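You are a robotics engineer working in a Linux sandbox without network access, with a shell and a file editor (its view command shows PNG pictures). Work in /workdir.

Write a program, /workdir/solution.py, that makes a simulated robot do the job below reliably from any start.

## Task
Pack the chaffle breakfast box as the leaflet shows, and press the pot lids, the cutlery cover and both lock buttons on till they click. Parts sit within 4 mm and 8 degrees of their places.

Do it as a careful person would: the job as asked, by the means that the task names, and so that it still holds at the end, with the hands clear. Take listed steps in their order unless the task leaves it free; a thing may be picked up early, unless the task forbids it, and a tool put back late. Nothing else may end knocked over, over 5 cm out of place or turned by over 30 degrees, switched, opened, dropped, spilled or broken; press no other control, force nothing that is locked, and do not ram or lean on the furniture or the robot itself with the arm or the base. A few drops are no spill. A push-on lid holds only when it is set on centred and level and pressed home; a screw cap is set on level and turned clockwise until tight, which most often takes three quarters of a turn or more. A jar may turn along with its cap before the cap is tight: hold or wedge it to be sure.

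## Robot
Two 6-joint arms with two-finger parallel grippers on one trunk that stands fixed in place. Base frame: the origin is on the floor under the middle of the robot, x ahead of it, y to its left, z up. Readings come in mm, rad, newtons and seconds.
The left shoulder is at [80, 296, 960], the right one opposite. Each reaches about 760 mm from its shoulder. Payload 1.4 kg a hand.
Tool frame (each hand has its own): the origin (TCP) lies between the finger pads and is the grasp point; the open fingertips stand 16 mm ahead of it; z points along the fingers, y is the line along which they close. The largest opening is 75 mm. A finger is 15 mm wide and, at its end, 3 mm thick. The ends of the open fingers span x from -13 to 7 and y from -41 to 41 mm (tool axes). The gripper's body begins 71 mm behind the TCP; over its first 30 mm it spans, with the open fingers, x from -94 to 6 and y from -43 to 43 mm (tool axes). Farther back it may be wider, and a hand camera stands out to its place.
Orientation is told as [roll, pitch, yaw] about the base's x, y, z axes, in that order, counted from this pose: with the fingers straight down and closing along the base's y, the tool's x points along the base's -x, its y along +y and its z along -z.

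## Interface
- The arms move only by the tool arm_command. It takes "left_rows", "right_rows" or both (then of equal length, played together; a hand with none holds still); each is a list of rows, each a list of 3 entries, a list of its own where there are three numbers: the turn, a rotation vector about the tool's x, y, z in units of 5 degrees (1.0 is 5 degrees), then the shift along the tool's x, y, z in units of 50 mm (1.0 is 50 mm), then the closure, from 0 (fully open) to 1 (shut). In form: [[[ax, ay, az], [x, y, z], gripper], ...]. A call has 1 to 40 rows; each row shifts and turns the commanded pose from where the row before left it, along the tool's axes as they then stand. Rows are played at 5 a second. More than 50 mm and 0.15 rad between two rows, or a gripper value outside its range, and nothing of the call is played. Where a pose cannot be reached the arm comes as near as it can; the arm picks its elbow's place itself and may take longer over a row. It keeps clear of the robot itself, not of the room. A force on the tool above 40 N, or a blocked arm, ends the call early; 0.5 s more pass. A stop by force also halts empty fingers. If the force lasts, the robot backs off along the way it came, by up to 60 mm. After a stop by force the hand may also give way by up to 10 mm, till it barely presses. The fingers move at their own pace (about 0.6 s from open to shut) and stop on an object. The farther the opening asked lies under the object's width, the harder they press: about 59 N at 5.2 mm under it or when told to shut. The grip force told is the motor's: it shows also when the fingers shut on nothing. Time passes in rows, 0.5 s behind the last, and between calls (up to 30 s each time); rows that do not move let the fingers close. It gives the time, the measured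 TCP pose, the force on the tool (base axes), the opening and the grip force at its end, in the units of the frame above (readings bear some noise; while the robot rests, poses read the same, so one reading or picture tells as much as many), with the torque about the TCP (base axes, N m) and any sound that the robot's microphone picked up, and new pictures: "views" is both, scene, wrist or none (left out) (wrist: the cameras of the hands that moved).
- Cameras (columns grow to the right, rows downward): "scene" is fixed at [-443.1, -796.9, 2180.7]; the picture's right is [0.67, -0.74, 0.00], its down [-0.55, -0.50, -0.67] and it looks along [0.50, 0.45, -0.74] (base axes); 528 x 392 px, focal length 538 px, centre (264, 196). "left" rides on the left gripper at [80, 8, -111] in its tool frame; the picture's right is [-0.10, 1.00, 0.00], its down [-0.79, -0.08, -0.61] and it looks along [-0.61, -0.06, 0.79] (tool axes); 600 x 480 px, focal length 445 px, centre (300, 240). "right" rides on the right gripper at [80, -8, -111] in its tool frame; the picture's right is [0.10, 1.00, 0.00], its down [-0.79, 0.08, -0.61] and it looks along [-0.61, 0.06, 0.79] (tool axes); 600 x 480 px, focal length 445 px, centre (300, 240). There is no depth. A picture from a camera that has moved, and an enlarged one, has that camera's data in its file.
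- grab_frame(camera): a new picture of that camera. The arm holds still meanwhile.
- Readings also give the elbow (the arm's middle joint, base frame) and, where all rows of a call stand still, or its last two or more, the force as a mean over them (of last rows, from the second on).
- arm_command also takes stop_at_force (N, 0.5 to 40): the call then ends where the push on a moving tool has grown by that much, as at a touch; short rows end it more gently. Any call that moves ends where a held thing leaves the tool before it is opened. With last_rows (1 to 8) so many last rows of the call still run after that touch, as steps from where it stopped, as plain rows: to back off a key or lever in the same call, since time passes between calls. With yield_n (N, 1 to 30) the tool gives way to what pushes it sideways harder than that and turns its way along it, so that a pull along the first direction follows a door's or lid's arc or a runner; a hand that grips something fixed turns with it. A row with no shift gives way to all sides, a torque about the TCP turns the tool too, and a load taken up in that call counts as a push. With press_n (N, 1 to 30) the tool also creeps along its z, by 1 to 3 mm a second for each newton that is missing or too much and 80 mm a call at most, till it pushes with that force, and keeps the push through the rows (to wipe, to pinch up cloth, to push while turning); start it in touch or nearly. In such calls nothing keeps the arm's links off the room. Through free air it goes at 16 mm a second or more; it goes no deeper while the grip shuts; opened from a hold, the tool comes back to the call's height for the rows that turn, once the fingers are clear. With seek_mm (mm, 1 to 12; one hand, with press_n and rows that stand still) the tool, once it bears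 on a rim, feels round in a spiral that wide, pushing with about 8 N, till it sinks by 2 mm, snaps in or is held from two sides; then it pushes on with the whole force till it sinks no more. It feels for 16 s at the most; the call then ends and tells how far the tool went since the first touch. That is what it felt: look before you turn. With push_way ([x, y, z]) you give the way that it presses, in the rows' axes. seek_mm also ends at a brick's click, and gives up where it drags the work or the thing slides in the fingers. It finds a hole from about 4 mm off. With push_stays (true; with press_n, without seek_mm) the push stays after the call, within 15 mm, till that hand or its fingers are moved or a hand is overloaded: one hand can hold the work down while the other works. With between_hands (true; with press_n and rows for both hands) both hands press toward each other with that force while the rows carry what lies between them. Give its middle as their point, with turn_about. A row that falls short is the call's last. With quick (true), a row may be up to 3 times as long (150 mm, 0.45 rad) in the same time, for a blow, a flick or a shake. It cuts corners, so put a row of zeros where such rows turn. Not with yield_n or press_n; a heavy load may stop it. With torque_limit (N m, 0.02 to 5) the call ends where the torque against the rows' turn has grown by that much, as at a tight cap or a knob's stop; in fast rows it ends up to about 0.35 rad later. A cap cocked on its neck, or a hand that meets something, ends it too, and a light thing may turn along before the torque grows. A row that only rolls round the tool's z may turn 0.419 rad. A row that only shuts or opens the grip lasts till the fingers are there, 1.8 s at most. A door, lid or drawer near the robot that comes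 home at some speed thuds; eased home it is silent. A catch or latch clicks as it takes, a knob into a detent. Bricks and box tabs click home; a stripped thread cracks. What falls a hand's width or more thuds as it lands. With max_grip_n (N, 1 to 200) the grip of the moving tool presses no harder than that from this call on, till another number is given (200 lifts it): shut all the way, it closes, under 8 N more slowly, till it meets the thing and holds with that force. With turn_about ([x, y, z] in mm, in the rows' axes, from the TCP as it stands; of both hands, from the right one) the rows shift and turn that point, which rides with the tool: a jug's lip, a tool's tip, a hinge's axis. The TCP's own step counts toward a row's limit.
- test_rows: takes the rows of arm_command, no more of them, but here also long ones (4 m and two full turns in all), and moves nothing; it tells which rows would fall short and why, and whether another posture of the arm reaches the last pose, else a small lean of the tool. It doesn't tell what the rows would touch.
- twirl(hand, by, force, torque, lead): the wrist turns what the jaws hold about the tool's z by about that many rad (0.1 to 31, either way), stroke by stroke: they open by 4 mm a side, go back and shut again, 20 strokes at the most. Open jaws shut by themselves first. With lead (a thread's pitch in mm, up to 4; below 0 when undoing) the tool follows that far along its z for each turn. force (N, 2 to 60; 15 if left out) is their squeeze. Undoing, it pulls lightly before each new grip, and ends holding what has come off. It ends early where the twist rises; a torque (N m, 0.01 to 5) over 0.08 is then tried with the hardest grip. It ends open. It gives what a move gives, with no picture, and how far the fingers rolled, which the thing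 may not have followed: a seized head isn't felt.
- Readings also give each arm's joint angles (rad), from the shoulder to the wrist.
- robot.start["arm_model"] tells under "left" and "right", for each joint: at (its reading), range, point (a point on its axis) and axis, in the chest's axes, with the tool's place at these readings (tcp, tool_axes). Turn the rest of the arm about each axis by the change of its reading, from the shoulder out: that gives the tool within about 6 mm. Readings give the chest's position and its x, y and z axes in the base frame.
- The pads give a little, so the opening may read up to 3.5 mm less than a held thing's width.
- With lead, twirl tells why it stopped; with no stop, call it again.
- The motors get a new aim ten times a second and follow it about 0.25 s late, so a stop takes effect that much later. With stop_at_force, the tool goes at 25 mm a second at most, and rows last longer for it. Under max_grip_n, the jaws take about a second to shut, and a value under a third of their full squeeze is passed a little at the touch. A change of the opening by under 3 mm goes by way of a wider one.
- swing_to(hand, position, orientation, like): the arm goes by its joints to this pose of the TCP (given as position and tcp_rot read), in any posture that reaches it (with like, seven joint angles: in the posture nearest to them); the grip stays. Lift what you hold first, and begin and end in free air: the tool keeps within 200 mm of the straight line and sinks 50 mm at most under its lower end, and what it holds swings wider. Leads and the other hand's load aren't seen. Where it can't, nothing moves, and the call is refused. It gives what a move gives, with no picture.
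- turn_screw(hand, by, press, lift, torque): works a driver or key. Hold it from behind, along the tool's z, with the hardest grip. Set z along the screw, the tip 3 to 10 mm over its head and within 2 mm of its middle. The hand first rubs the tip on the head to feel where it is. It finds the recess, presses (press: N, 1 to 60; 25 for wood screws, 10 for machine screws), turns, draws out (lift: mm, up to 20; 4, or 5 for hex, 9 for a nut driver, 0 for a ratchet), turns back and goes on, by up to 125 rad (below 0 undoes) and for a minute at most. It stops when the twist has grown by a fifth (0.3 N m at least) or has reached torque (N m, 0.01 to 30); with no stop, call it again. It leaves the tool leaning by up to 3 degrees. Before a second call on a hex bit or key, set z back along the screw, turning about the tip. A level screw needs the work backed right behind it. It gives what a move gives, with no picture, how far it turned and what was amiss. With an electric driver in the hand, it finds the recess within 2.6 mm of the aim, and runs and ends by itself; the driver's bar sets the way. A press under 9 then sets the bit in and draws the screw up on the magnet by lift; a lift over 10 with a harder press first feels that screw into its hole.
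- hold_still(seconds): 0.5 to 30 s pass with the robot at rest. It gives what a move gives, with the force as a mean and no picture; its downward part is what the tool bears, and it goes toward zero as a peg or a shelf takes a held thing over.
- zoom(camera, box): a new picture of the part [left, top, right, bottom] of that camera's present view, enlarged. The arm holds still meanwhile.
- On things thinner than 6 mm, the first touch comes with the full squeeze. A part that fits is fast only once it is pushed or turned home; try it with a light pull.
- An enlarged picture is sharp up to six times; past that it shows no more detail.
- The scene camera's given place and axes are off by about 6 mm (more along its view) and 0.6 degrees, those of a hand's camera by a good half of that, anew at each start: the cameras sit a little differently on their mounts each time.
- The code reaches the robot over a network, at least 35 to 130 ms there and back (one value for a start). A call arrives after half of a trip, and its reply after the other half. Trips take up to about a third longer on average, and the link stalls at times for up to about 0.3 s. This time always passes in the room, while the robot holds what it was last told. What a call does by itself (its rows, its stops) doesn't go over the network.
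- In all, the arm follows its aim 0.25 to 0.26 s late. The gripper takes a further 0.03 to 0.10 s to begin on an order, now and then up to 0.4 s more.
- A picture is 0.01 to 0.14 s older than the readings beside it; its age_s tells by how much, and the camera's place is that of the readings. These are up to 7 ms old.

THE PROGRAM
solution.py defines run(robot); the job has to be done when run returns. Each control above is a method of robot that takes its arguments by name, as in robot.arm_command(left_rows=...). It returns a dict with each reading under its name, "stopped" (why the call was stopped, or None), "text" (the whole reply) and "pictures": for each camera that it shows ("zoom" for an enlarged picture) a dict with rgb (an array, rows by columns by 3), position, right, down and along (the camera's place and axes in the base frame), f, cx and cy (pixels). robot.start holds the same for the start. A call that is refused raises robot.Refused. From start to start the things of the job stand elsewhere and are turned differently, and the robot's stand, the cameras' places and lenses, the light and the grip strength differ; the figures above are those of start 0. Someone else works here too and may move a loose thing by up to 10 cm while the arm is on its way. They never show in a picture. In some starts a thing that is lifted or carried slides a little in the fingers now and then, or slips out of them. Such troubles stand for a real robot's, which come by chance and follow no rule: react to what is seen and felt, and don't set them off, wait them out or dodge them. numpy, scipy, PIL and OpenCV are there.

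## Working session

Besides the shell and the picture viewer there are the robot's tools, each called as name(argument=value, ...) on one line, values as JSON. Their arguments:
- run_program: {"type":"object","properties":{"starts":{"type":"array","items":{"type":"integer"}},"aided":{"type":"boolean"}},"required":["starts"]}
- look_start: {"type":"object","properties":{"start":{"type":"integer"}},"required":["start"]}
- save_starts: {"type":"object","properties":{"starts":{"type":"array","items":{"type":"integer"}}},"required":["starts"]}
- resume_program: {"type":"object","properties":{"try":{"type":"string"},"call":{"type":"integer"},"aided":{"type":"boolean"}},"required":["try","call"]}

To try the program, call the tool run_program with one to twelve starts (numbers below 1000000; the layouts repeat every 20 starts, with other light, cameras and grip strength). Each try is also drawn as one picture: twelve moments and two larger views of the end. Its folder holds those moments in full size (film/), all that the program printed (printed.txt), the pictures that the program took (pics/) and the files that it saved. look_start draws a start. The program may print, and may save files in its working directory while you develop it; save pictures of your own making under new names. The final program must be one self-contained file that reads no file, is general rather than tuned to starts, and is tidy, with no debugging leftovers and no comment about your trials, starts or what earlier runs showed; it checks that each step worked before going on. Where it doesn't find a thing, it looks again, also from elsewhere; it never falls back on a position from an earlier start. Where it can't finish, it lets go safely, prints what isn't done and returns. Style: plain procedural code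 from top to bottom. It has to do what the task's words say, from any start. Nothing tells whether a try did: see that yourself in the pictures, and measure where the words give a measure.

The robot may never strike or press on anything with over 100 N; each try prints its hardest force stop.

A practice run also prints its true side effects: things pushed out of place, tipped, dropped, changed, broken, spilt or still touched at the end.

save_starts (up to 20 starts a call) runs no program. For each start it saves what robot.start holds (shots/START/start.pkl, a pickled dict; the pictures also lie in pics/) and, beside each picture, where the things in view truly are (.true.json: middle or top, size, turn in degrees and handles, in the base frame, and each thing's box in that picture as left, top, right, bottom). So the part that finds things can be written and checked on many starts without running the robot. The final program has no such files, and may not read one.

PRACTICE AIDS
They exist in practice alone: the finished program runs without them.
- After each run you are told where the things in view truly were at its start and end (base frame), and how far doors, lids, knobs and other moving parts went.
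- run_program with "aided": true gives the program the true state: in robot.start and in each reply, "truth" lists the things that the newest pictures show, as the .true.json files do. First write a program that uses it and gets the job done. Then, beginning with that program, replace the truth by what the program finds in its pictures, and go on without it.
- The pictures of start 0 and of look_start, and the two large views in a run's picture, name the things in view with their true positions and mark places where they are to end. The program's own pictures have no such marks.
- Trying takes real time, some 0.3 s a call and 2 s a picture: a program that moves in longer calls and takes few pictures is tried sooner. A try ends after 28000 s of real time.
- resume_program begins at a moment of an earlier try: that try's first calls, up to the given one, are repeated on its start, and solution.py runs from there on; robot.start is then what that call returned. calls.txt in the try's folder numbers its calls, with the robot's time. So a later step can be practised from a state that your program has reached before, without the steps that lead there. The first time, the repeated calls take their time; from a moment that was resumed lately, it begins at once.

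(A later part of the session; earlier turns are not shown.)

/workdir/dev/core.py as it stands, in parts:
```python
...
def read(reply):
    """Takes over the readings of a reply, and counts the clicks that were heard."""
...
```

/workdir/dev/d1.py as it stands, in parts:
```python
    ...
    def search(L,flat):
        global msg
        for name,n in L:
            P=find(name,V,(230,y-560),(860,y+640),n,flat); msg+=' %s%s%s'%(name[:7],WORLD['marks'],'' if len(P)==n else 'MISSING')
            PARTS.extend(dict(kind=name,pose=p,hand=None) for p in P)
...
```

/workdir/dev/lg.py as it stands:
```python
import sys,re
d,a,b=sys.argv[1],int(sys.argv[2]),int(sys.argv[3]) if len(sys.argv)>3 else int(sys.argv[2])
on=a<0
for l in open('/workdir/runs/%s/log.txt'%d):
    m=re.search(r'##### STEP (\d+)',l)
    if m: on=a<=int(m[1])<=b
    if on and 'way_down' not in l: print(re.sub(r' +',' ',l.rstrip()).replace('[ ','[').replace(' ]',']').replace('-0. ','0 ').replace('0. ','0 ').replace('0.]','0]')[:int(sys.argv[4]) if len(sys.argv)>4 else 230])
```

```bash
cd /workdir; cat src/b_models.py; sed -n 1,40p src/g_finding.py
```

```text
# ---------------------------------------------------------------- what the parts look like

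# Hue (degrees) and strength are measured from the table's own colour; brightness is on a log scale.
COLOURS = {      # hue from, to; strength from, to; brightness from
    'table': (-360, 720, -1, 0.085, 3.9), 'white': (25, 85, 0.115, 0.38, 4.3), 'green': (92, 130, 0.4, 9, 0),
    'teal': (155, 185, 0.3, 9, 0), 'blue': (192, 230, 0.22, 9, 0), 'pale blue': (175, 240, 0.085, 0.33, 4.3),
    'yellow': (67, 90, 0.7, 9, 0), 'orange': (39, 66, 0.82, 9, 0), 'golden': (46, 69, 0.66, 1.3, 0),
    'brown': (21, 42, 0.42, 0.98, 0), 'red': (-8, 20, 0.55, 9, 0), 'wood': (40, 78, 0.3, 0.8, 0),
    'warm': (5, 75, 0.25, 9, 0), 'greenish': (85, 150, 0.12, 9, 0), 'pale': (-360, 720, 0.07, 0.36, 3.8)}


def kind(colour, pieces, lines=(), spin=None, flip=True, lying=(), **more):
    """A part of convex pieces that stands on its origin; lines are further edges to be seen on it.

    It looks alike when turned about its spin axis, and with flip when turned end for end.
    It can also lie rolled over by the angles in lying.
    """
    hull = np.vstack(pieces)
    size, middle = np.ptp(hull, axis=0), (hull.min(0) + hull.max(0)) / 2
    alike = about(2, np.array([0, np.pi] if flip and spin != 2 else [0.]))
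    if spin is not None:
        alike = (alike[:, None] @ shift(*middle) @ about(spin, np.arange(0, 360, 5) * DEG) @ shift(*-middle)).reshape(-1, 4, 4)
    rests = about(0, np.array([0., *lying]) * DEG) @ shift(*-middle)
    rests[:, 2, 3] -= apply(rests, hull)[..., 2].min(1)
    few = hull[np.unique((hull @ (directions(-3, -1, 0, 1, 3) / size).T).argmax(0))]
    cloud = np.vstack([few] + [(few + np.roll(few, k, 0)) / 2 for k in (1, 3)])
    return {'colour': colour, 'sign': (colour, 0.5), 'solids': [solid(corners, -0.3) for corners in pieces], 'hull': few, 'cloud': cloud,
            'outlines': [(corners, colour) for corners in pieces] + [(corners, None) for corners in lines],
            'size': size, 'middle': middle, 'spin': spin, 'flip': flip and spin != 2, 'alike': alike, 'rests': rests, **more}


def tub(a, b, r, heights):
    return np.vstack([disc(r, heights, n=12) + [x, y, 0] for x in (a - r, r - a) for y in (b - r, r - b)])


def slot(x, y, length, gap, thick, top, foot=3.):
    """Two ribs with chamfered tops, running along x."""
    section = [(0, foot), (thick, foot), (thick, top), (thick - 0.4, top), (0, top - 3.7)]
    return [np.array([(x + e * length / 2, y + s * (gap / 2 + v), z) for e in (1, -1) for v, z in section]) for s in (1, -1)]


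def turned(profile, n=32):
    """A round body from pairs of radius and height."""
    return np.vstack([disc(r, (z,), n=n) for r, z in profile])


FLOOR, RIM = 3., 61.2
CHAFFLE_ROWS, SAUSAGE_ROWS, DIVIDER_ROWS = (26, -2, -30, -58), (-27.7, -62), (48, -5)
RINGS, RING_ROW, PINS = (29.7, 81.7), 38.3, (-123.3, 123.3)


def box_kind():
    a, b, wall = 111., 82.8, 2.5
    ribs = [rib for y in CHAFFLE_ROWS for rib in slot(-55.2, y, 50.2, 15.5, 2.4, 18)]
    ribs += [rib for y in SAUSAGE_ROWS for rib in slot(55.2, y, 40, 22.5, 2.4, 11.9)]
    for s, y in zip((-1, 1), DIVIDER_ROWS):
        ribs += slot(s * 17, y, 18, 4.3, 2.6, 17.4) + slot(s * (a - wall - 3.1), y, 6.2, 4.3, 2.6, 54.8)
        ribs += [rib[:, [1, 0, 2]] for rib in slot(s * (b - wall - 3.1), 0, 6.2, 4.3, 2.6, 54.8)]
    tabs = [rounded(block(s * (a - 1), s * 133, -12.4, 12.4, 54.4, 59.8), 1.2) for s in (1, -1)]
    pins = [turned([(3, RIM), (3, 73.7), (1.4, 76.6)], 12) + [x, 0, 0] for x in PINS]
    rings = [disc(23.3, (FLOOR, 10.1), x, RING_ROW) for x in RINGS]
    walls = [block(-a + 2, a - 2, s * (b - wall), s * (b - 0.2), 0.5, RIM - 0.3) for s in (1, -1)]
    walls += [block(s * (a - wall), s * (a - 0.2), -b + 2, b - 2, 0.5, RIM - 0.3) for s in (1, -1)]
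    profile = ((1.9, 0), (0.6, 0.6), (0, 1.9), (0, RIM - 1.3), (0.4, RIM - 0.4), (1.3, RIM))
    outlines = [(np.vstack([tub(a - k, b - k, 5.5 - k, (z,)) for k, z in profile]), 'white'), (tub(a - 2.15, b - 2.15, 4, (RIM - 0.4,)), None)]
    outlines += list(zip(rings + tabs, ('orange', 'pale blue', 'white', 'white'))) + [(c, None) for c in pins + ribs]
    return kind('white', walls + ribs + tabs + pins + [block(-a + 2, a - 2, -b + 2, b - 2, 0.5, FLOOR - 0.5)],
                outlines=outlines, hull=block(-a, a, -b, b, 0, RIM))


def divider(length):
    return np.vstack([block(-length / 2, length / 2, -1.5, 1.5, 3, 54), block(3 - length / 2, length / 2 - 3, -1.5, 1.5, 0, 0)])


def chaffle_kind():
    a = np.linspace(0, np.pi, 17)
    body = np.vstack([np.c_[r * np.cos(a), np.full(17, y), r * np.sin(a)] for r, y in ((44.1, -6.4), (46.4, -2.8), (46.4, 2.8), (44.1, 6.4))])
    return kind('golden', [body], lying=[90], outlines=[(body, 'warm')])


def sausage_kind():
    profile = [(r, s * x) for s in (1, -1) for r, x in ((9.9, 37.5), (7.5, 44), (2.9, 46.3))]
    return kind('brown', [turned(profile, 16)[:, ::-1] + [0, 0, 9.7]], spin=0)


def lid_kind():
    tabs = [block(s * 110.3, s * 134, -13.6, 13.6, 0, 4.9) for s in (1, -1)]
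    plate, tray = block(-110.8, 110.8, -82.7, 82.7, 0, 4.2), block(-77.7, 77.7, -24.8, 24.8, 4.2, 16.7)
    walls = [block(-77.7, 77.7, y - 1.3, y + 1.3, 4.2, 16.7) for y in (-23.5, 0, 23.5)]
    walls += [block(s * 75.1, s * 77.7, -24.8, 24.8, 4.2, 16.7) for s in (1, -1)]
    lines = [tray, tray[1::2]] + [disc(4.1, (4.9,), x) for x in PINS] + [panel(-75.1, 75.1, s * 1.3, s * 22.2, 16.7) for s in (1, -1)]
    return kind('teal', [plate] + tabs + walls, outlines=[(c, 'teal') for c in [plate] + tabs] + [(c, None) for c in lines], hull=plate)


def cutlery_kind(colour, head):
    pieces = [rounded(block(-69.5, 19.5, -3.9, 3.9, 1.5, 7.5), 1.5), block(20, 37, -3.2, 3.2, 0.3, 4), head]
    return kind(colour, pieces, flip=False, hull=block(-71, 71, -5.4, 5.4, 0, 8))


def rack_kind():
    ribs = [rib for y in (-48, -16, 16, 48) for rib in slot(0, y, 60, 16, 2.5, 22, 6)]
    base = block(-50.5, 50.5, -63, 63, 0, 6)
    return kind('white', [base] + ribs, outlines=[(base, 'white')] + [(rib, None) for rib in ribs], sign=('white', 0.25))


BEARERS = ('rack', 'board', 'stand', 'lid', 'cover')
STAND = [block(-60, 60, -48, 48, 0, 8)] + [rib for y in (-32, 0, 32) for rib in slot(0, y, 83, 4, 4, 24, 8)]
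IN_STAND = [('long divider', shift(0, 32, 8)), ('short divider', shift(0, 0, 8)), ('short divider', shift(0, -32, 8))]
KINDS = {
    'box': box_kind(), 'rack': rack_kind(), 'stand': kind('wood', STAND, outlines=[(STAND[0], 'wood')]),
    'board': kind('wood', [block(-57, 57, -44, 44, 0, 9)]),
    'long divider': kind('green', [divider(157)], lying=[90], outlines=[(divider(157), 'greenish')]),
    'short divider': kind('green', [divider(103)], lying=[90], outlines=[(divider(103), 'greenish')]),
    'dividers': kind('green', [divider(length) + [0, y, 8] for length, y in ((157, 32), (103, 0), (103, -32))], flip=False),
    'sausage': sausage_kind(), 'chaffle': chaffle_kind(), 'lid': lid_kind(),
    'ice pack': kind('blue', [rounded(block(-41.7, 41.7, -7.6, 7.6, 4.3, 48.7), 4.3)], lying=[90]),
    'syrup pot': kind('warm', [disc(19.1, (0, 37.6))], [disc(17.7, (37.6,))], spin=2, full=True),
    'cheese pot': kind('pale', [disc(19.1, (0, 37.6))], [disc(17.7, (37.6,))], spin=2, full=True, sign=('white', 0.85)),
    'pot lid': kind('green', [turned([(22.6, 0), (22.6, 9), (22, 10.7)])], spin=2),
    'button': kind('red', [turned([(10, 0), (10, 12.4), (9.55, 14.3)], 24)], spin=2),
    'fork': cutlery_kind('yellow', block(35.3, 71, -9, 9, 0.5, 3.5)),
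    'spoon': cutlery_kind('orange', disc(1, (1.5, 4.5)) * [18, 9, 1] + [53, 0, 0]),
    'cover': kind('white', [block(-81.8, 81.8, -28.6, 28.6, 0, 11.6)])}
KINDS['dividers']['rests'] = np.eye(4)[None]



# ---------------------------------------------------------------- finding the parts

def centre_of(part):
    return apply(part['pose'], [KINDS[part['kind']]['middle']])[0]


def sees(view, points):
    """Whether points lie in the free part of the picture."""
    X = apply(inverse(view['pose']), points)
    return lookup(view['free'], pixels(view, X) + 1) * (X[..., 2] > 50) * (X[..., 2] < 750)


def votes(views, colour, low, size, z, step):
    """A map of a level at height z: for each cell, the share of the views that show the colour there."""
    share, count = 0, 0.3
    for view in views:
        M = (inverse(view['pose']) @ shift(low[0], low[1], z))[:3, [1, 0, 3]] * [step, step, 1]
        depth = M[2, 0] * np.arange(size[1]) + M[2, 1] * np.arange(size[0])[:, None] + M[2, 2]
        M[:2] = M[:2] * view['f'] + np.outer(view['centre'], M[2])
        seen, shown = (cv2.warpPerspective(image, M, (int(size[1]), int(size[0])), flags=cv2.WARP_INVERSE_MAP)
                       for image in (view['free'][1:-1, 1:-1], colour_map(view, colour)))
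        seen = seen * ((depth > 50) & (depth < 750))
        share, count = share + seen * shown, count + seen
    return (share / count).astype(np.float32)


def seeds(shape, views, low, high, count, flat):
    """For each patch of a part's colour on which the views agree, the poses at which its footprints match it."""
    step, (colour, level) = 3., shape['sign']
    size, rests, best, poses = ((np.array(high) - low) / step).astype(int), shape['rests'][:1 if flat else None], [], []
    for rest in rests:
        corners = apply(rest, shape['hull'])
        share = votes(views, colour, low, size, TABLE + level * corners[:, 2].max() + 3 * (not flat), step)
        half = int(norm(corners[:, :2]).max() / step) + 6
        for yaw in np.arange(0, 1 if len(shape['alike']) == 72 else 180, 10) * DEG:
            foot = cv2.convexHull((apply(about(2, yaw), corners)[:, 1::-1] / step + half).round().astype(np.int32))
            foot = cv2.fillConvexPoly(np.zeros((2 * half + 1,) * 2, np.float32), foot, 1)
            around = cv2.dilate(foot, np.ones((11, 11))) - cv2.dilate(foot, np.ones((3, 3)))
```

```bash
cd /workdir; python3 dev/lg.py 023_start20 12 14 190 | cut -c1-200 | head -150
```

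```text
 869.2 c647 p141 ##### STEP 12 pot lid
 869.2 c647 p141 grab right pot lid [411. -190 745.] mark 15.84 which 0 span 45 lean5 roll0 at [-2. 0 18.] slant [0 0 0]
 873.4 c650 p142 observe pot lid s0.92 d[-0.5 0.8 -0.4 0 0 -1.4] warp [-0.1 0 -0.9 0 0 -0]
 877.0 c653 p142 lower -> [0] left -0.53 F [0 0 1.] xy [0.5 -0.3]
 879.3 c655 p142 grab -> opening 43.50
 880.8 c657 p143 set_down right pot lid [453. -44. 773.] drop 0.00 lean5 roll0
 890.3 c662 p145 observe box s0.79 d[-0.5 0 0 0 0 -0.2] syrup pot s0.89 d[-0.5 0.1 -0.3 -0.1 0 -0.5] pot lid s0.88 d[0.1 -0.2 0.9 0.4 -0.6 0.1] warp [-0.3 0.1 0.1 -0.1 0 0]
 899.6 c671 p145 settle -> [2.2 1. 2.3]
 901.5 c674 p145 TEXT heard: snap
 902.3 c674 p145 lower -> [7. 2. -3.5] left 1.58 F [3. 2. 5.] xy [-0.2 0.2]
 902.3 c674 p145 press right
 903.1 c675 p145 press -> 1 [-0.5 -0.3 2.5]
 906.8 c678 p145 === CHECKPOINT step 13 call 678 cpu 129 rss 406 01:57
 906.8 c678 p145 ##### STEP 13 pot lid
 906.8 c678 p145 grab left pot lid [525. 460 745.] mark 14.39 which 0 span 45 lean23 roll0 at [-8. 0 17.] slant [0 0 0]
 914.8 c681 p146 observe pot lid s0.97 d[-0.6 0 -0.3 0.1 0.1 -0.2] warp [-0.4 0 -0.8 0 -0.1 -0]
 917.9 c684 p146 settle -> [0.7 0.8 1.4]
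 919.1 c685 p146 lower -> [0] left 1.42 F [1. 0 2.] xy [1.5 1.2]
 921.5 c688 p146 settle -> [0.5 0.7 1.9]
 923.0 c689 p146 grab -> opening 44.00
 924.5 c691 p147 set_down left pot lid [449. -95. 773.] drop 0.00 lean23 roll0
 939.4 c696 p149 observe box s0.76 d[0.1 -0.7 0 0 0 -0] cheese pot s0.63 d[-0.7 -0.4 -0.6 0 0 -0.1] pot lid s0.95 d[0.1 -0.2 1. 0.6 1. -0.1] warp [-0.1 -0.1 -0.1 0 0 0]
 947.6 c704 p149 settle -> [-0.2 0.3 -1.8]
 949.5 c706 p149 lower -> [7. 2. -3.5] left 9.34 F [-10 6. 2.] xy [1.7 -2.]
 949.5 c706 p149 press left
 953.9 c709 p149 press -> 0 [1.9 -2.5 9.6]
 956.5 c713 p151 observe box s0.76 d[0.3 0 0 0 0 0] cheese pot s0.65 d[0 -0.1 -0.1 0 0 0] pot lid s0.84 d[0.6 -0.4 -0.4 -0.2 0.1 -0.1] warp [0 0.1 0 0 0 0]
 956.5 c713 p151 seat_error -> pot lid [2.2 -3.8 6.2] 11.29
 956.5 c713 p151 recover !!! the pot lid sits askew [49.1, 49.4]
 956.5 c713 p151 grab right pot lid [450 -99. 784.] mark 14.02 which 0 span 45 lean11 roll4 at [-3. 0 19.] slant [0 0 0]
 966.5 c717 p152 observe box s0.85 d[0.3 0.4 0 0 0 -0] cheese pot s1.00 d[1. -0.7 -0.2 0 0.1 1.] pot lid s0.92 d[0.7 0.4 -0.4 -0.7 0.3 2.9] warp [0 0.2 -0.3 0 -0.1 -0]
 972.1 c722 p152 lower -> [10.2 0] left -0.32 F [1. 0 0] xy [0.1 0.4]
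 978.5 c724 p152 grab -> opening 49.10
 981.4 c726 p152 recover !!! the pot lid is not in the right hand [49.1, 60.5]
 982.7 c727 p152 look_for pot lid
 996.1 c738 p157 find_anyhow -> pot lid []
1040.5 c770 p173 find_anyhow -> pot lid []
1083.6 c800 p188 find_anyhow -> pot lid []
1083.6 c800 p188 recover !!! the pot lid is not to be seen [49.1, 60.5]
1083.6 c800 p188 look_for pot lid
1133.8 c833 p204 find_anyhow -> pot lid [(array([485., -83., 768.]), array([0.29, 0.91, 0.29]))]
1133.8 c833 p204 look_for -> [480 -85. 770] [0.29 0.91 0.29]
1133.8 c833 p204 seat_error -> pot lid [30.5 11.5 -8.2] 73.13
1133.8 c833 p204 recover !!! no hand can get hold of the pot lid [49.1, 60.5]
1133.8 c833 p204 look_for pot lid
1152.0 c845 p210 find_anyhow -> pot lid [(array([485., -84., 768.]), array([-0.94, 0.17, 0.3]))]
1152.0 c845 p210 look_for -> [480 -86. 770] [-0.94 0.17 0.3]
1152.0 c845 p210 seat_error -> pot lid [30.4 10.6 -7.8] 72.46
1152.0 c845 p210 recover !!! no hand can get hold of the pot lid [49.1, 60.5]
1152.0 c845 p210 look_for pot lid
1162.5 c855 p215 find_anyhow -> pot lid [(array([484., -83., 769.]), array([-0.96, 0.06, 0.27]))]
1162.5 c855 p215 look_for -> [479. -84. 770] [-0.96 0.06 0.27]
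1162.5 c855 p215 seat_error -> pot lid [30.1 11.9 -7.3] 74.28
1162.5 c855 p215 GIVING UP STEP 13 no hand can get hold of the pot lid
1174.6 c860 p215 === CHECKPOINT step 14 call 860 cpu 174 rss 406 02:05
1174.6 c860 p215 ##### STEP 14 lid
1174.6 c860 p215 grab right lid [586. -306. 748.] mark 14.91 which 1 span 3 lean7 roll0 at [-6. -24. 24.] slant [0 0 0]
1180.3 c863 p216 observe lid s0.95 d[-0.1 1.3 0 -0.2 -0.1 -0] warp [0 0.1 0 0.1 -0.1 0]
1184.6 c867 p216 lower -> [0] left 1.25 F [-3. -1. 1.] xy [2.5 -0.2]
1186.3 c869 p216 grab -> opening 2.30
1187.8 c871 p217 set_down right lid [417. -12. 802.] drop 0.00 lean7 roll0
1196.2 c875 p219 observe box s0.13 d[0 0 0 0 0 0] lid s0.89 d[1. -0.3 -0.2 -0.2 0.2 -0.5] warp [0.2 0.2 0.5 0 0.1 0]
1196.2 c875 p219 recover !!! the box is not where it was [49.1, 2.3]
1196.2 c875 p219 look_for box
1196.2 c876 p219 TEXT left hand out of reach, approached as far as the arm can: row 5 (row 5: the arm would meet the other arm; short by 32.0 mm and 0.122 rad) q [0.37, -0.044, 0.0, 1.904, 0
1202.2 c878 p219 TEXT left hand out of reach, approached as far as the arm can: row 1 (row 1: the arm would meet the other arm; short by 18.0 mm and 0.122 rad) q [0.367, -0.044, 0.0, 1.904, 
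1205.4 c882 p220 TEXT left hand out of reach, approached as far as the arm can: row 2 (row 2: the arm would meet the other arm; short by 15.0 mm and 0.14 rad) q [0.269, 0.023, 0.0, 1.843, 0.
1208.6 c886 p221 TEXT left hand out of reach, approached as far as the arm can: row 3 (row 3: the arm would meet the other arm; short by 24.0 mm and 0.105 rad) q [0.403, -0.072, 0.0, 1.915, 
1220.2 c895 p225 find_again -> box False [417. -12. 779.] -94.47
1220.2 c895 p225 find_again -> box False [417. -12. 779.] -94.47
1262.9 c906 p230 find_again -> box True [397. -12. 779.] -80.17
1262.9 c906 p230 look_for -> [397. -12. 779.] [0 0 1.]
1262.9 c906 p230 set_down right lid [397. -12. 802.] drop 0.00 lean7 roll0
1289.6 c910 p232 observe box s0.81 d[-0.3 0.4 0 0 0 -0] lid s0.87 d[0.2 -0.5 -6.1 -2.2 1.1 -0.2] warp [-0.1 -0.6 0.2 0.1 0 -0]
1299.9 c921 p232 lower -> [14. 9. 2.8 -3.5] left 0.04 F [2. 4. 1.] xy [-0.4 0.2]
1303.3 c926 p234 observe box s0.67 d[0.3 -0.5 0 0 0 -0] lid s0.93 d[0.5 -1.3 -0.1 0 -0.1 0.1] warp [-0.1 -0.6 0.5 0.1 0 0]
1303.3 c926 p234 seat_error -> lid [-0.8 -0.4 -0.1] 0.13
1306.9 c927 p234 === CHECKPOINT step 15 call 927 cpu 248 rss 593 02:10
```

```bash
cd /workdir; cat dev/dm.py; python3 dev/dm.py 023_start20:147,148,149,150,151; ls runs/023_start20/film | head -20
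```

```text
import sys,cv2,numpy as np
ims=[]
for a in sys.argv[1:]:
    d,ns=a.split(':')
    for n in ns.split(','):
        im=cv2.imread('/workdir/runs/%s/dbg/%03d.jpg'%(d,int(n)))
        if im is None: print('none',d,n); continue
        im=cv2.resize(im,(480,384),interpolation=cv2.INTER_AREA); cv2.putText(im,d[-6:]+':'+n,(4,16),0,0.55,(0,255,255),2); ims.append(im)
c=3 if len(ims)!=4 else 2
while len(ims)%c: ims.append(0*ims[0])
cv2.imwrite('/tmp/m.png',np.vstack([np.hstack(ims[i:i+c]) for i in range(0,len(ims),c)]))
00_0s.png
01_54s.png
02_90s.png
03_157s.png
04_218s.png
05_341s.png
06_475s.png
07_686s.png
08_808s.png
09_994s.png
10_1166s.png
11_1410s.png
```

View /tmp/m.png

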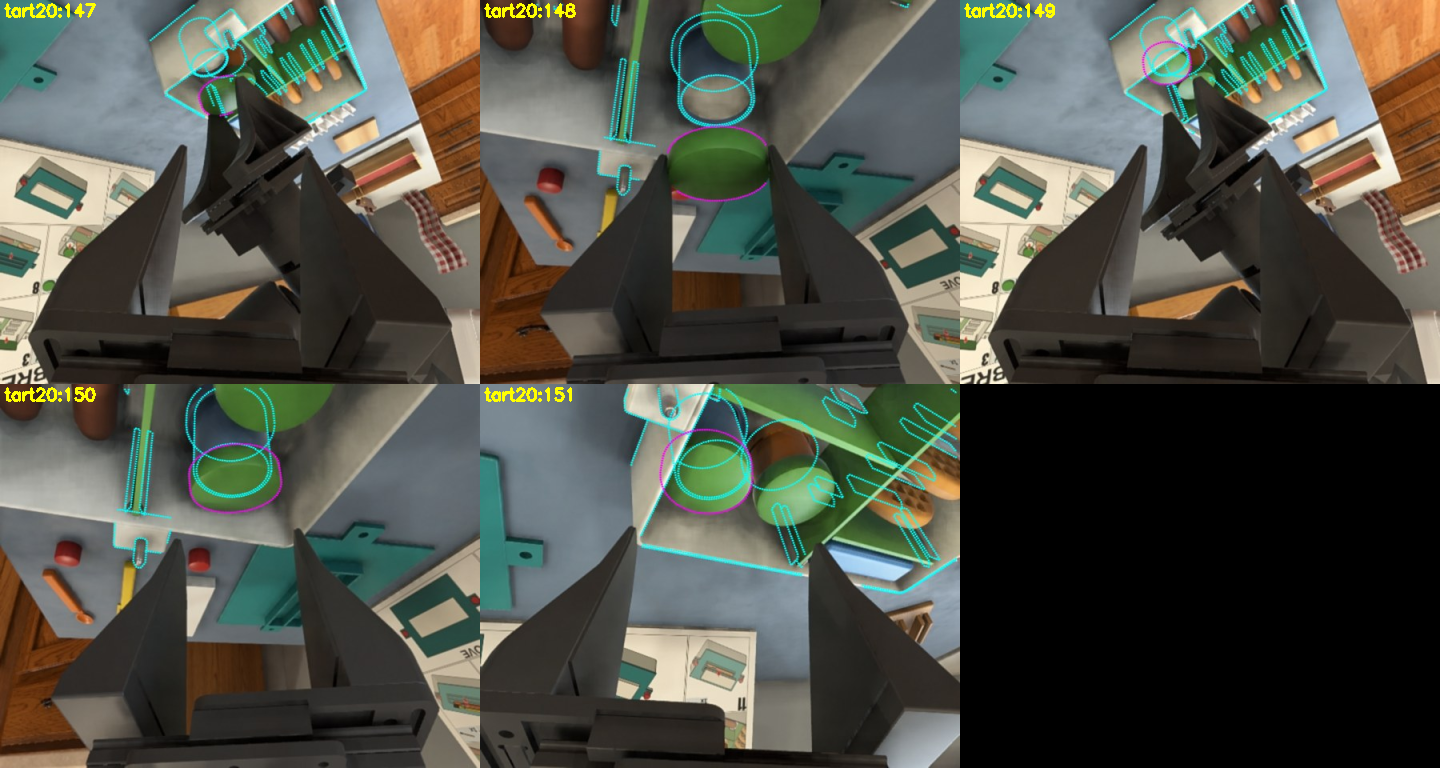

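```bash
cd /workdir; cat > /tmp/k1.py <<'E'
import re,glob,sys
for f in sorted(glob.glob('runs/02[0-3]_start*/log.txt')):
    L=open(f).read().split('\n'); cur=None
    for i,l in enumerate(L):
        m=re.search(r'set_down (left|right) (pot lid|button|cover) (.*)',l)
        if m: cur=[f[5:16],m.group(1),m.group(2),m.group(3)[-14:]]
        elif re.search(r'set_down|grab |STEP',l):
            if cur: print(*cur)
            cur=None
        elif cur:
            if 'lower ->' in l: cur.append(l.split('] ',1)[1])
            if 'settle ->' in l: cur.append('S'+l.split('->')[1])
            if 'snap' in l: cur.append('SNAP')
            if 'press ->' in l: cur.append('P'+l.split('->')[1])
E
python3 /tmp/k1.py | sort -k3,3 -s | cut -c1-190
```

```text
020_start11 right button 0 lean37 roll0 left 2.04 F [7. 6. 2.] xy [0.2 0.7] SNAP P 1 [-1.1 -0.7  1.6]
020_start11 right button 00 lean4 roll0 left 0.33 F [0. 0. 4.] xy [0.8 0.3] SNAP P 1 [-0.4  0.5  0.1]
020_start7/ right button 00 lean1 roll0 left -1.48 F [-3.  2.  1.] xy [0.9 0.2]
020_start7/ right button 0 lean17 roll0 left 1.19 F [-6. -4.  2.] xy [-0.3 -0.1] SNAP P 1 [-0.7  0.1  1.4]
020_start7/ right button 00 lean0 roll0 S [-1.   0.6 -0.1] left 0.53 F [4. 0. 4.] xy [1.3 0.7] SNAP P 1 [-0.3  0.4  0.2]
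021_start10 right button 00 lean5 roll0 S [0.6 0.7 0.3] left 1.64 F [4. 4. 4.] xy [0.3 1.7] SNAP P 1 [-0.8  0.1  2.3]
021_start10 right button 00 lean6 roll0 S [ 1.3 -0.  -0.6] left -0.12 F [1. 0. 4.] xy [0.5 0.8] SNAP P 1 [0.2 0.1 0.8]
021_start15 right button 00 lean3 roll0 left -3.81 F [-2. -5.  2.] xy [1.  0.3]
021_start15 right button 0 lean22 roll0 S [-0.2 -0.4  0.9] left 0.89 F [-0. -1.  3.] xy [0.2 1. ] SNAP P 1 [ 0.3  0.2 -0.1]
021_start15 right button 00 lean4 roll0 left 0.47 F [1. 0. 4.] xy [0.4 0.1] SNAP P 1 [-0.2 -0.1 -0.3]
021_start17 right button 00 lean2 roll0 left -1.42 F [-4.  0.  2.] xy [-0.2  0.1]
021_start3/ right button 0 lean15 roll0 left -1.11 F [-2.  1.  4.] xy [ 0.1 -0.4]
021_start3/ left button 0 lean27 roll0 left -1.27 F [-0. -0.  4.] xy [ 0.9 -0.7]
022_start23 left button 0 lean17 roll0 left -1.82 F [0. 0. 1.] xy [0.9 1.9]
022_start23 right button 0 lean18 roll0 left -0.82 F [ 2. -1.  5.] xy [0.9 0.2]
022_start27 right button 00 lean1 roll0 left -1.85 F [-4.  2.  1.] xy [-0.1 -0.9]
022_start27 right button 0 lean44 roll0 left 1.23 F [-0. -2.  3.] xy [0.1 0.2] SNAP P 1 [-0.2  0.4  1.1]
022_start27 right button 00 lean2 roll0 left 0.60 F [1. 0. 5.] xy [0.3 0.3] SNAP P 1 [-0.7  0.1  0.6]
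022_start29 right button 00 lean1 roll0 S [-0.1  0.1  0.9] left 0.69 F [ 1. -0.  3.] xy [0.6 0.2] SNAP P 1 [ 0.4 -0.7  0.5]
022_start29 right button 0 lean38 roll0 left 0.41 F [-4.  2.  1.] xy [ 0.3 -1.4] SNAP P 1 [-2.7 -0.4 -0.3]
022_start33 right button 00 lean0 roll0 left -1.97 F [-0. -1.  3.] xy [0.1 1.3]
022_start36 right button 0 lean36 roll0 S [-0.4 -0.2  0.8] left 6.94 F [0. 1. 5.] xy [0.4 0.7] P 0 [0.5 0.7 6.6] left 0.18 F [-5. -4.  3.] xy [-0.5 -0. ] SNAP P 1 [-0.2  2.1  6.8]
022_start36 right button 00 lean1 roll0 left 8.31 F [-1. -1.  7.] xy [0.9 0.4] SNAP P 1 [2.9 0.1 0.8]
023_start20 right button 00 lean0 roll0 left -2.03 F [1. 0. 3.] xy [ 0.3 -0.5]
023_start20 right button 00 lean0 roll0 S [-0.1  0.4  2.5] left 0.35 F [1. 1. 5.] xy [-0.4  0.3] SNAP P 1 [-0.6 -0.3 -0.3]
023_start20 right button 00 lean5 roll0 left 1.27 F [-2. -2.  5.] xy [0.2 0.5] SNAP P 1 [-0.6 -0.1  1.6]
023_start21 right button 0 lean10 roll0 left -2.00 F [2. 1. 1.] xy [-1.5 -0.5]
023_start21 left button 0 lean21 roll0 left 1.00 F [-0.  0.  7.] xy [ 0.1 -0.1] SNAP P 1 [0.  0.1 1.6]
023_start21 right button 00 lean6 roll0 left 0.50 F [2. 1. 5.] xy [ 1.4 -0.1] SNAP P 1 [ 1.9 -1.5  0.6]
023_start22 right button 00 lean5 roll0 S [-0.5  0.2  1. ] left -0.23 F [1. 0. 4.] xy [ 0.8 -0.2] SNAP P 1 [ 0.1 -0.9  0.2]
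023_start22 right button 00 lean1 roll0 left 0.64 F [ 0. -1.  6.] xy [0.2 0. ] SNAP P 1 [-0.  -0.4  1.1]
023_start26 right button 0 lean11 roll0 left -2.87 F [ 0. -0.  2.] xy [ 0.5 -0.6]
023_start26 right button 0 lean28 roll0 left 0.55 F [1. 1. 4.] xy [0.1 0.6] SNAP P 1 [-0.9  0.1 -0.2]
023_start26 right button 00 lean2 roll0 S [0.8 0.6 0.3] left -0.08 F [1. 1. 5.] xy [ 0.1 -0.8] P 0 [ 0.1 -0.5  2. ] left 0.53 F [2. 0. 3.] xy [0.2 0.7] SNAP P 1 [-1.9  0.5  1. ]
023_start28 right button 0 lean10 roll0 left -1.95 F [-2. -0.  2.] xy [0.6 0.2]
023_start28 right button 0 lean22 roll0 S [-0.5 -0.1 -1.8] left 1.62 F [2. 1. 4.] xy [ 0.1 -0. ] SNAP P 1 [ 0.6 -0.4  0.6]
023_start28 right button 0 lean15 roll0 left 0.43 F [2. 1. 3.] xy [0.9 0.3] SNAP P 1 [ 0.4 -0.3  0.1]
020_start11 right pot lid 0 lean10 roll0 left -2.49 F [2. 0. 4.] xy [-0.1 -0.3]
020_start11 left pot lid 0 lean15 roll0 SNAP left 1.41 F [ 8. -5.  3.] xy [ 0.7 -0.6] P 1 [-0.2  0.1  3.1]
020_start11 right pot lid 00 lean5 roll0 S [-0.9 -0.6 -1.5] left 7.62 F [-3. -2.  1.] xy [1.1 0.4] SNAP P 1 [0.2 0.6 3.1]
020_start5/ right pot lid 00 lean3 roll0 left -2.77 F [2. 1. 4.] xy [0.5 0.9]
020_start7/ left pot lid 0 lean11 roll0 S [-0.2 -0.1 -0.8] left -1.41 F [ 2. -0.  3.] xy [ 0.7 -0.3]
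020_start7/ right pot lid 00 lean6 roll0 SNAP left 2.00 F [2. 0. 2.] xy [ 0.2 -0.3] P 1 [ 0.2 -0.2  2.4]
020_start7/ left pot lid 0 lean28 roll0 S [0.2 0.1 0.8] left 3.01 F [0. 0. 3.] xy [ 1.6 -1.5] SNAP P 1 [ 1.  -0.8  2.3]
020_start9/ right pot lid 0 lean17 roll0 S [-0.2 -0.  -1.4] SNAP left 1.42 F [-7.  0.  2.] xy [0.1 0.2] P 1 [-0.5 -0.1  3.2]
020_start9/ right pot lid 0 lean11 roll0 SNAP left 1.76 F [ 1. -0.  4.] xy [ 0.  -0.3] P 1 [0.1 0.  1.9]
021_start10 right pot lid 00 lean1 roll0 left 0.14 F [-2.  0.  2.] xy [0.2 0.3]
021_start14 right pot lid 00 lean5 roll0 left -2.89 F [2. 1. 2.] xy [-0.6  0.6]
021_start14 right pot lid 00 lean1 roll0 left -3.09 F [-2. -0.  2.] xy [ 0.1 -0.5]
021_start18 right pot lid 00 lean7 roll0 left 3.44 F [1. 2. 9.] xy [-1.2 -0.6] left 4.00 F [3. 5. 7.] xy [-1.9  0.2] left 2.70 F [-3. -5.  7.] xy [-0.6  0.7]
021_start18 left pot lid 00 lean1 roll0 S [-9.4  0.8 12.6] left 16.14 F [-4.  2. 20.] xy [-8.8  0.6] S [-8.  -0.4 13.1] left 16.64 F [-2.  2. 23.] xy [-7.5 -0.3] S [-6.6 -1.2 13.2] left 16.7
021_start3/ right pot lid 00 lean1 roll0 left -0.73 F [-3.  2.  4.] xy [-0.2  0.1]
022_start23 right pot lid 00 lean3 roll0 left 0.05 F [-4.  4.  4.] xy [-0.8  0.3]
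022_start23 right pot lid 00 lean0 roll0 SNAP left 1.24 F [4. 2. 6.] xy [0.7 0.1] P 1 [0.5 0.2 2.4]
022_start23 right pot lid 0 lean14 roll0 SNAP left 1.40 F [-0. -0.  3.] xy [0.  0.1] P 1 [0.2 0.9 2.6]
022_start27 left pot lid 0 lean14 roll0 left -1.21 F [-1. -0.  3.] xy [-0.5  0.5]
022_start27 right pot lid 00 lean6 roll0 S [-0.  -0.  -0.9] SNAP left 2.48 F [-2. -1.  2.] xy [-0.6  0.6] P 1 [-0.5  0.4  3.2]
022_start27 left pot lid 0 lean25 roll0 SNAP left 1.81 F [-8.  5.  2.] xy [0.2 0.4] P 1 [-0.1  0.7  3.2]
022_start29 right pot lid 0 lean15 roll0 S [-0.8 -0.4  0.3] left 8.53 F [-1. -0.  3.] xy [ 0.6 -0. ] SNAP P 1 [0.5 1.3 2.6]
022_start29 right pot lid 0 lean12 roll0 S [-0.4 -0.2 -0.8] SNAP left 1.72 F [ 6. -2.  5.] xy [ 1.4 -0.4] P 1 [ 0.5 -0.1  3.2]
022_start31 left pot lid 00 lean5 roll0 left -1.11 F [-1. -1.  5.] xy [ 0.5 -0.2]
022_start31 right pot lid 00 lean6 roll0 SNAP left 1.49 F [-2. -0.  2.] xy [0.4 0.3] P 1 [ 0.1 -0.3  2.4]
022_start31 left pot lid 0 lean25 roll0 SNAP left 2.02 F [-4.  4.  3.] xy [ 0.4 -0.2] P 1 [ 0.6 -0.3  2.5]
022_start33 right pot lid 00 lean4 roll0 left -1.59 F [-1.  0.  4.] xy [0.1 0.1]
022_start36 right pot lid 00 lean1 roll0 left -1.37 F [2. 1. 2.] xy [0.1 0.1]
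022_start36 right pot lid 00 lean4 roll0 S [ 0.5 -0.5  0.4] SNAP left 1.83 F [-5. -3.  3.] xy [-0.3  0. ] P 1 [0.  0.2 2.7]
022_start36 right pot lid 00 lean2 roll0 SNAP left 2.11 F [1. 2. 4.] xy [ 0.9 -0.1] P 1 [ 0.6 -0.5  2.5]
023_start20 left pot lid 00 lean6 roll0 left -1.16 F [-7. -3.  2.] xy [-0.4 -0. ]
023_start20 right pot lid 00 lean5 roll0 S [2.2 1.  2.3] SNAP left 1.58 F [3. 2. 5.] xy [-0.2  0.2] P 1 [-0.5 -0.3  2.5]
023_start20 left pot lid 0 lean23 roll0 S [-0.2  0.3 -1.8] left 9.34 F [-10.   6.   2.] xy [ 1.7 -2. ] P 0 [ 1.9 -2.5  9.6]
023_start21 left pot lid 00 lean6 roll0 left -1.98 F [-3. -1.  1.] xy [-0.1 -0.9]
023_start21 right pot lid 00 lean5 roll0 S [1.1 0.7 0.5] SNAP left 2.80 F [8. 4. 2.] xy [0.7 0.4] P 1 [-0.1  0.1  2.4]
023_start21 left pot lid 0 lean15 roll0 left -2.04 F [-1.  1.  5.] xy [ 0.4 -0.9]
023_start21 right pot lid 0 lean18 roll0 SNAP left 1.74 F [-0.  0.  1.] xy [0.3 0.5] P 1 [-0.1  0.2  1.8]
023_start22 right pot lid 00 lean1 roll0 left -1.73 F [-1. -1.  2.] xy [ 0.  -0.1]
023_start22 right pot lid 00 lean7 roll0 S [-0.3  0.4  0.9] SNAP left 1.47 F [-4. -1.  5.] xy [-0.7  0. ] P 1 [-0.3 -0.6  2.5]
023_start22 right pot lid 00 lean0 roll0 SNAP left 1.75 F [3. 2. 4.] xy [ 0.2 -0. ] P 1 [-0.2 -0.2  2.6]
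023_start24 right pot lid 00 lean1 roll0 left -0.93 F [-0.  0.  3.] xy [-0.1  1.8]
023_start24 right pot lid 00 lean1 roll0 left -0.70 F [-0.  0.  3.] xy [-0.6  0.3]
023_start24 right pot lid 00 lean6 roll0 S [0.2 0.5 1.6] SNAP left 1.42 F [-1. -2.  3.] xy [-0.3 -0. ] P 1 [-0.  -0.8  2.6]
023_start24 right pot lid 00 lean1 roll0 SNAP left 1.99 F [ 0. -0.  2.] xy [-0.   0.6] P 1 [0.  0.5 2.7]
023_start25 right pot lid 00 lean1 roll0 left -2.47 F [-1.  0.  4.] xy [ 1.3 -0. ]
023_start25 right pot lid 00 lean6 roll0 left -0.92 F [-0.  1.  2.] xy [ 2.  -0.3]
023_start26 right pot lid 0 lean13 roll0 left -3.06 F [-1.  0.  6.] xy [-1.2 -0.6]
023_start26 right pot lid 0 lean10 roll0 SNAP left 1.78 F [4. 3. 4.] xy [ 0.2 -0.9] P 1 [ 0.2 -0.9  2.9]
023_start26 right pot lid 0 lean10 roll0 S [-0.   0.1  1. ] SNAP left 1.54 F [3. 2. 5.] xy [-0.   0.2] P 1 [-0.  -0.1  2.9]
023_start28 left pot lid 00 lean2 roll0 left -2.23 F [ 0. -1.  4.] xy [-1.2  0.3]
023_start28 left pot lid 0 lean19 roll0 S [-0.  -0.2  1.5] SNAP left 1.67 F [-6.  7.  3.] xy [-0.7  0.8] P 1 [-0.4  0.5  2.5]
023_start28 left pot lid 0 lean29 roll0 S [-0.9  0.6 -2.7] left 2.74 F [0. 0. 2.] xy [ 1.1 -0.3] SNAP P 1 [-0.4  1.1  3.6]
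```

```bash
cd /workdir; cat > /tmp/k2.py <<'E'
import re,glob,sys,collections
D=collections.defaultdict(list)
for f in sorted(glob.glob('runs/02[0-3]_start*/log.txt')):
    L=open(f).read().split('\n'); cur=None
    for i,l in enumerate(L):
        m=re.search(r'grab (left|right) ([a-z ]+) \[.*span (\d+) (UNSOUND)?',l)
        if m: cur=(m.group(2),int(m.group(3)),bool(m.group(4)))
        m=re.search(r'grab -> opening ([\d.]+)',l)
        if m and cur: D[cur[0],cur[2]].append((round(float(m.group(1))-cur[1],1)))
for k,v in sorted(D.items()):
    v=sorted(v); print(k,len(v),v[:3],v[len(v)//2],v[-6:])
E
python3 /tmp/k2.py; python3 dev/lg.py 023_start24 14 15 170 | cut -c1-200 | head -70
```

```text
('box', False) 22 [-0.6, -0.5, -0.5] -0.2 [-0.1, -0.1, 0.0, 0.1, 0.1, 0.3]
('button', False) 37 [-1.8, -1.7, -1.7] -1.3 [-1.0, -1.0, -1.0, -0.9, -0.9, -0.7]
('chaffle', False) 61 [-5.7, -3.6, -3.2] -0.5 [-0.3, -0.3, -0.2, -0.2, -0.2, -0.2]
('chaffle', True) 5 [-22.7, -18.1, -11.3] -11.3 [-22.7, -18.1, -11.3, -11.2, -7.2]
('cheese pot', False) 31 [-1.6, -1.6, -1.5] -1.3 [-1.1, -1.1, -1.1, -1.0, -1.0, -1.0]
('cover', False) 9 [-0.7, -0.7, -0.7] -0.6 [-0.6, -0.6, -0.6, -0.6, -0.6, -0.5]
('fork', False) 12 [-1.5, -1.3, -1.2] -1.1 [-1.1, -1.1, -1.1, -1.0, -1.0, -0.7]
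('ice pack', False) 15 [-5.5, -4.4, -3.4] -0.7 [-0.5, -0.5, -0.5, -0.5, -0.4, -0.4]
('ice pack', True) 6 [-29.5, -23.8, -17.6] -12.2 [-29.5, -23.8, -17.6, -12.2, -9.7, -9.0]
('lid', False) 16 [-1.0, -0.9, -0.8] -0.6 [-0.5, -0.5, -0.4, -0.3, -0.3, -0.3]
('long divider', False) 18 [-3.2, -2.9, -2.8] -1.1 [-1.0, -1.0, -0.9, -0.8, -0.8, -0.8]
('pot lid', False) 53 [-1.9, -1.8, -1.8] -1.4 [-0.9, -0.8, -0.8, -0.8, -0.8, 4.1]
('sausage', False) 32 [-1.5, -1.4, -1.4] -0.8 [-0.6, -0.6, -0.6, -0.6, -0.6, -0.4]
('short divider', False) 41 [-3.1, -3.1, -3.1] -1.0 [-0.8, -0.8, -0.8, -0.7, -0.6, -0.6]
('short divider', True) 7 [-20.7, -9.5, -8.3] -8.3 [-9.5, -8.3, -8.3, -8.2, -6.5, -6.2]
('spoon', False) 13 [-1.3, -1.2, -1.2] -1.1 [-1.1, -1.1, -1.0, -1.0, -0.9, -0.9]
('syrup pot', False) 29 [-2.0, -1.6, -1.6] -1.3 [-1.2, -1.2, -1.2, -1.1, -1.1, -1.0]
 885.9 c660 p144 ##### STEP 14 lid
 885.9 c660 p144 grab right lid [587. -300 748.] mark 15.80 which 1 span 3 lean1 roll1 at [3. -24. 24.] slant [1. 0 1.]
 890.8 c663 p145 observe lid s0.64 d[-1.6 4.7 0.6 0.1 0 4.1] warp [0.2 0.3 1.6 -0.1 0 0]
 895.9 c667 p145 lower -> [0] left -3.19 F [-11. -2. 2.] xy [-0.5 0.3]
 897.7 c669 p145 grab -> opening 2.00
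 899.2 c671 p146 set_down right lid [438. -26. 802.] drop 0.00 lean1 roll0
 909.1 c676 p148 in_hand True slid [-43.3 -0.1 3.2 -0.5 2.6 0.1]
 909.1 c676 p148 observe box s0.12 d[0 0 0 0 0 0] lid s0.81 d[-0.5 -0.1 0.4 0.1 0.1 0.1] warp [0.4 -0.1 0.3 -0.1 0.1 0.1]
 909.1 c676 p148 recover !!! the box is not where it was [42.7, 2.0]
 916.7 c677 p148 look_for box
 920.5 c680 p149 TEXT left hand out of reach, approached as far as the arm can: row 2 (row 2: the arm would meet the other arm; short by 15.0 mm and 0.052 rad) q [0.403, 
 921.7 c681 p149 REFUSED swing_to it found no way there; nothing moved
 923.0 c684 p150 TEXT left hand out of reach, approached as far as the arm can: row 3 (row 3: the arm would meet the other arm; short by 4.0 mm and 0.035 rad) q [0.396, 0
 931.5 c691 p153 find_again -> box False [438. -26. 779.] -88.63
 931.5 c691 p153 find_again -> box False [438. -26. 779.] -88.63
 931.5 c691 p153 look_for -> [438. -26. 779.] [0 0 1.]
 931.5 c691 p153 set_down right lid [438. -26. 802.] drop 0.00 lean2 roll0
 966.5 c695 p155 observe box s0.22 d[0 0 0 0 0 0] lid s0.79 d[0.6 -0.1 -2.2 -0.2 -2.4 0] warp [0.2 -0.3 0.5 -0.1 0.1 0.1]
 966.5 c695 p155 recover !!! the box is not where it was [42.7, 2.0]
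 966.5 c695 p155 look_for box
 981.2 c705 p160 find_again -> box False [438. -26. 779.] -88.63
 981.2 c705 p160 find_again -> box False [438. -26. 779.] -88.63
1020.3 c715 p165 find_again -> box True [431. 13. 779.] -84.99
1020.3 c715 p165 look_for -> [431. 13. 779.] [0 -0.01 1.]
1020.3 c715 p165 box_goal -> [431. 13.] [421. -7.] ['ice pack', 'cheese pot', 'syrup pot', 'pot lid', 'pot lid', 'button', 'chaffle', 'chaffle', 'chaffle', 'chaffle', 'sa
1020.3 c715 p165 set_down right lid [580 -285. 740] drop 0.00 lean4 roll1
1049.9 c717 p166 observe lid s0.88 d[0 -0.1 -0.1 0.1 -0.3 0] warp [0 0 0 0 0 0]
1054.1 c721 p166 settle -> [-1.7 -0.6 -3.2]
1054.9 c722 p166 lower -> [-3.5] left -0.31 F [2. 0 3.] xy [-1.4 -0.4]
1058.0 c725 p166 recover !!! no hand can get hold of the ice pack [42.7, 12.3]
1058.0 c725 p166 look_for ice pack
1068.8 c735 p171 find_anyhow -> ice pack []
1116.3 c769 p188 find_anyhow -> ice pack [(array([495., 75., 744.]), array([0.02, -0.07, 1.]))]
1116.3 c769 p188 look_for -> [493. 74. 771.] [0.02 -0.07 1.]
1116.3 c769 p188 box_goal -> [431. 13.] [421. -7.] ['ice pack', 'cheese pot', 'syrup pot', 'pot lid', 'pot lid', 'button', 'chaffle', 'chaffle', 'chaffle', 'chaffle', 'sa
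1116.3 c769 p188 recover !!! no hand can get hold of the ice pack [42.7, 12.3]
1116.3 c769 p188 look_for ice pack
1138.9 c779 p193 find_anyhow -> ice pack [(array([499., 71., 740]), array([0 , 0.14, 0.99]))]
1138.9 c779 p193 look_for -> [495. 71. 767.] [0 0.14 0.99]
1138.9 c779 p193 box_goal -> [431. 13.] [421. -7.] ['ice pack', 'cheese pot', 'syrup pot', 'pot lid', 'pot lid', 'button', 'chaffle', 'chaffle', 'chaffle', 'chaffle', 'sa
1138.9 c779 p193 recover !!! no hand can get hold of the ice pack [42.7, 12.3]
1138.9 c779 p193 look_for ice pack
1154.7 c789 p198 find_anyhow -> ice pack [(array([493., 69., 739.]), array([0.01, 0.01, 1.]))]
1154.7 c789 p198 look_for -> [493. 69. 765.] [0.01 0.01 1.]
1154.7 c789 p198 box_goal -> [431. 13.] [421. -7.] ['ice pack', 'cheese pot', 'syrup pot', 'pot lid', 'pot lid', 'button', 'chaffle', 'chaffle', 'chaffle', 'chaffle', 'sa
1154.7 c789 p198 GIVING UP STEP 14 no hand can get hold of the ice pack
```

```bash
cd /workdir; python3 dev/lg.py 023_start24 12 13 170 | cut -c1-200 | tail -22; python3 dev/dm.py 023_start24:142,143,144,145,146,147; grep -n -i -E "moved|someone|slid" runs/023_start24/printed.txt | head; ls runs/023_start24
```

```text
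 826.8 c612 p137 settle -> [-0.3 0.1 1.5]
 828.3 c613 p137 grab -> opening 44.00
 829.9 c615 p138 set_down right pot lid [477. -55. 772.] drop 0.00 lean6 roll0
 840.1 c620 p140 observe box s0.70 d[0.1 -0.7 0 0 0 -0] syrup pot s0.93 d[-0.9 0.6 -0.1 0 0 -0] pot lid s0.80 d[0 0.2 0.8 0.3 0.5 0.1] warp [0 0.3 0.1 0 0 -0]
 846.9 c626 p140 settle -> [0.2 0.5 1.6]
 848.5 c629 p140 TEXT heard: snap
 849.3 c629 p140 lower -> [7. 2. -3.5] left 1.42 F [-1. -2. 3.] xy [-0.3 -0]
 849.3 c629 p140 press right
 850.1 c630 p140 press -> 1 [0 -0.8 2.6]
 853.7 c633 p140 === CHECKPOINT step 13 call 633 cpu 133 rss 368 01:56
 853.7 c633 p140 ##### STEP 13 pot lid
 853.7 c633 p140 grab right pot lid [475. -455. 745.] mark 15.71 which 0 span 45 lean1 roll0 at [4. 0 17.] slant [0 0 0]
 858.9 c636 p141 observe pot lid s0.95 d[-1.9 0.3 0 0 0 -0.3] warp [0.1 0 0 0 0 -0]
 863.0 c640 p141 lower -> [0] left -1.44 F [-2. 1. 3.] xy [-2.1 0.3]
 867.0 c644 p141 grab -> opening 44.10
 868.5 c646 p142 set_down right pot lid [478. -107. 773.] drop 0.00 lean1 roll0
 872.7 c649 p144 observe box s0.74 d[0.1 0.3 0 0 0 0.2] cheese pot s0.72 d[-1.6 0.4 -0.7 0 0 0.3] pot lid s0.73 d[0.8 -0.7 0.2 -0.4 -0.4 0] warp [-0.5 0.5 0 0.2 -0.2 -0]
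 880.4 c656 p144 TEXT heard: snap
 881.4 c656 p144 lower -> [7. 2. -3.5] left 1.99 F [0 0 2.] xy [0 0.6]
 881.4 c656 p144 press right
 882.2 c657 p144 press -> 1 [0 0.5 2.7]
 885.9 c660 p144 === CHECKPOINT step 14 call 660 cpu 138 rss 368 01:57
calls.txt
dbg
film
film.png
log.txt
pics
printed.txt
sends.pkl
solution.py
views.pkl
```

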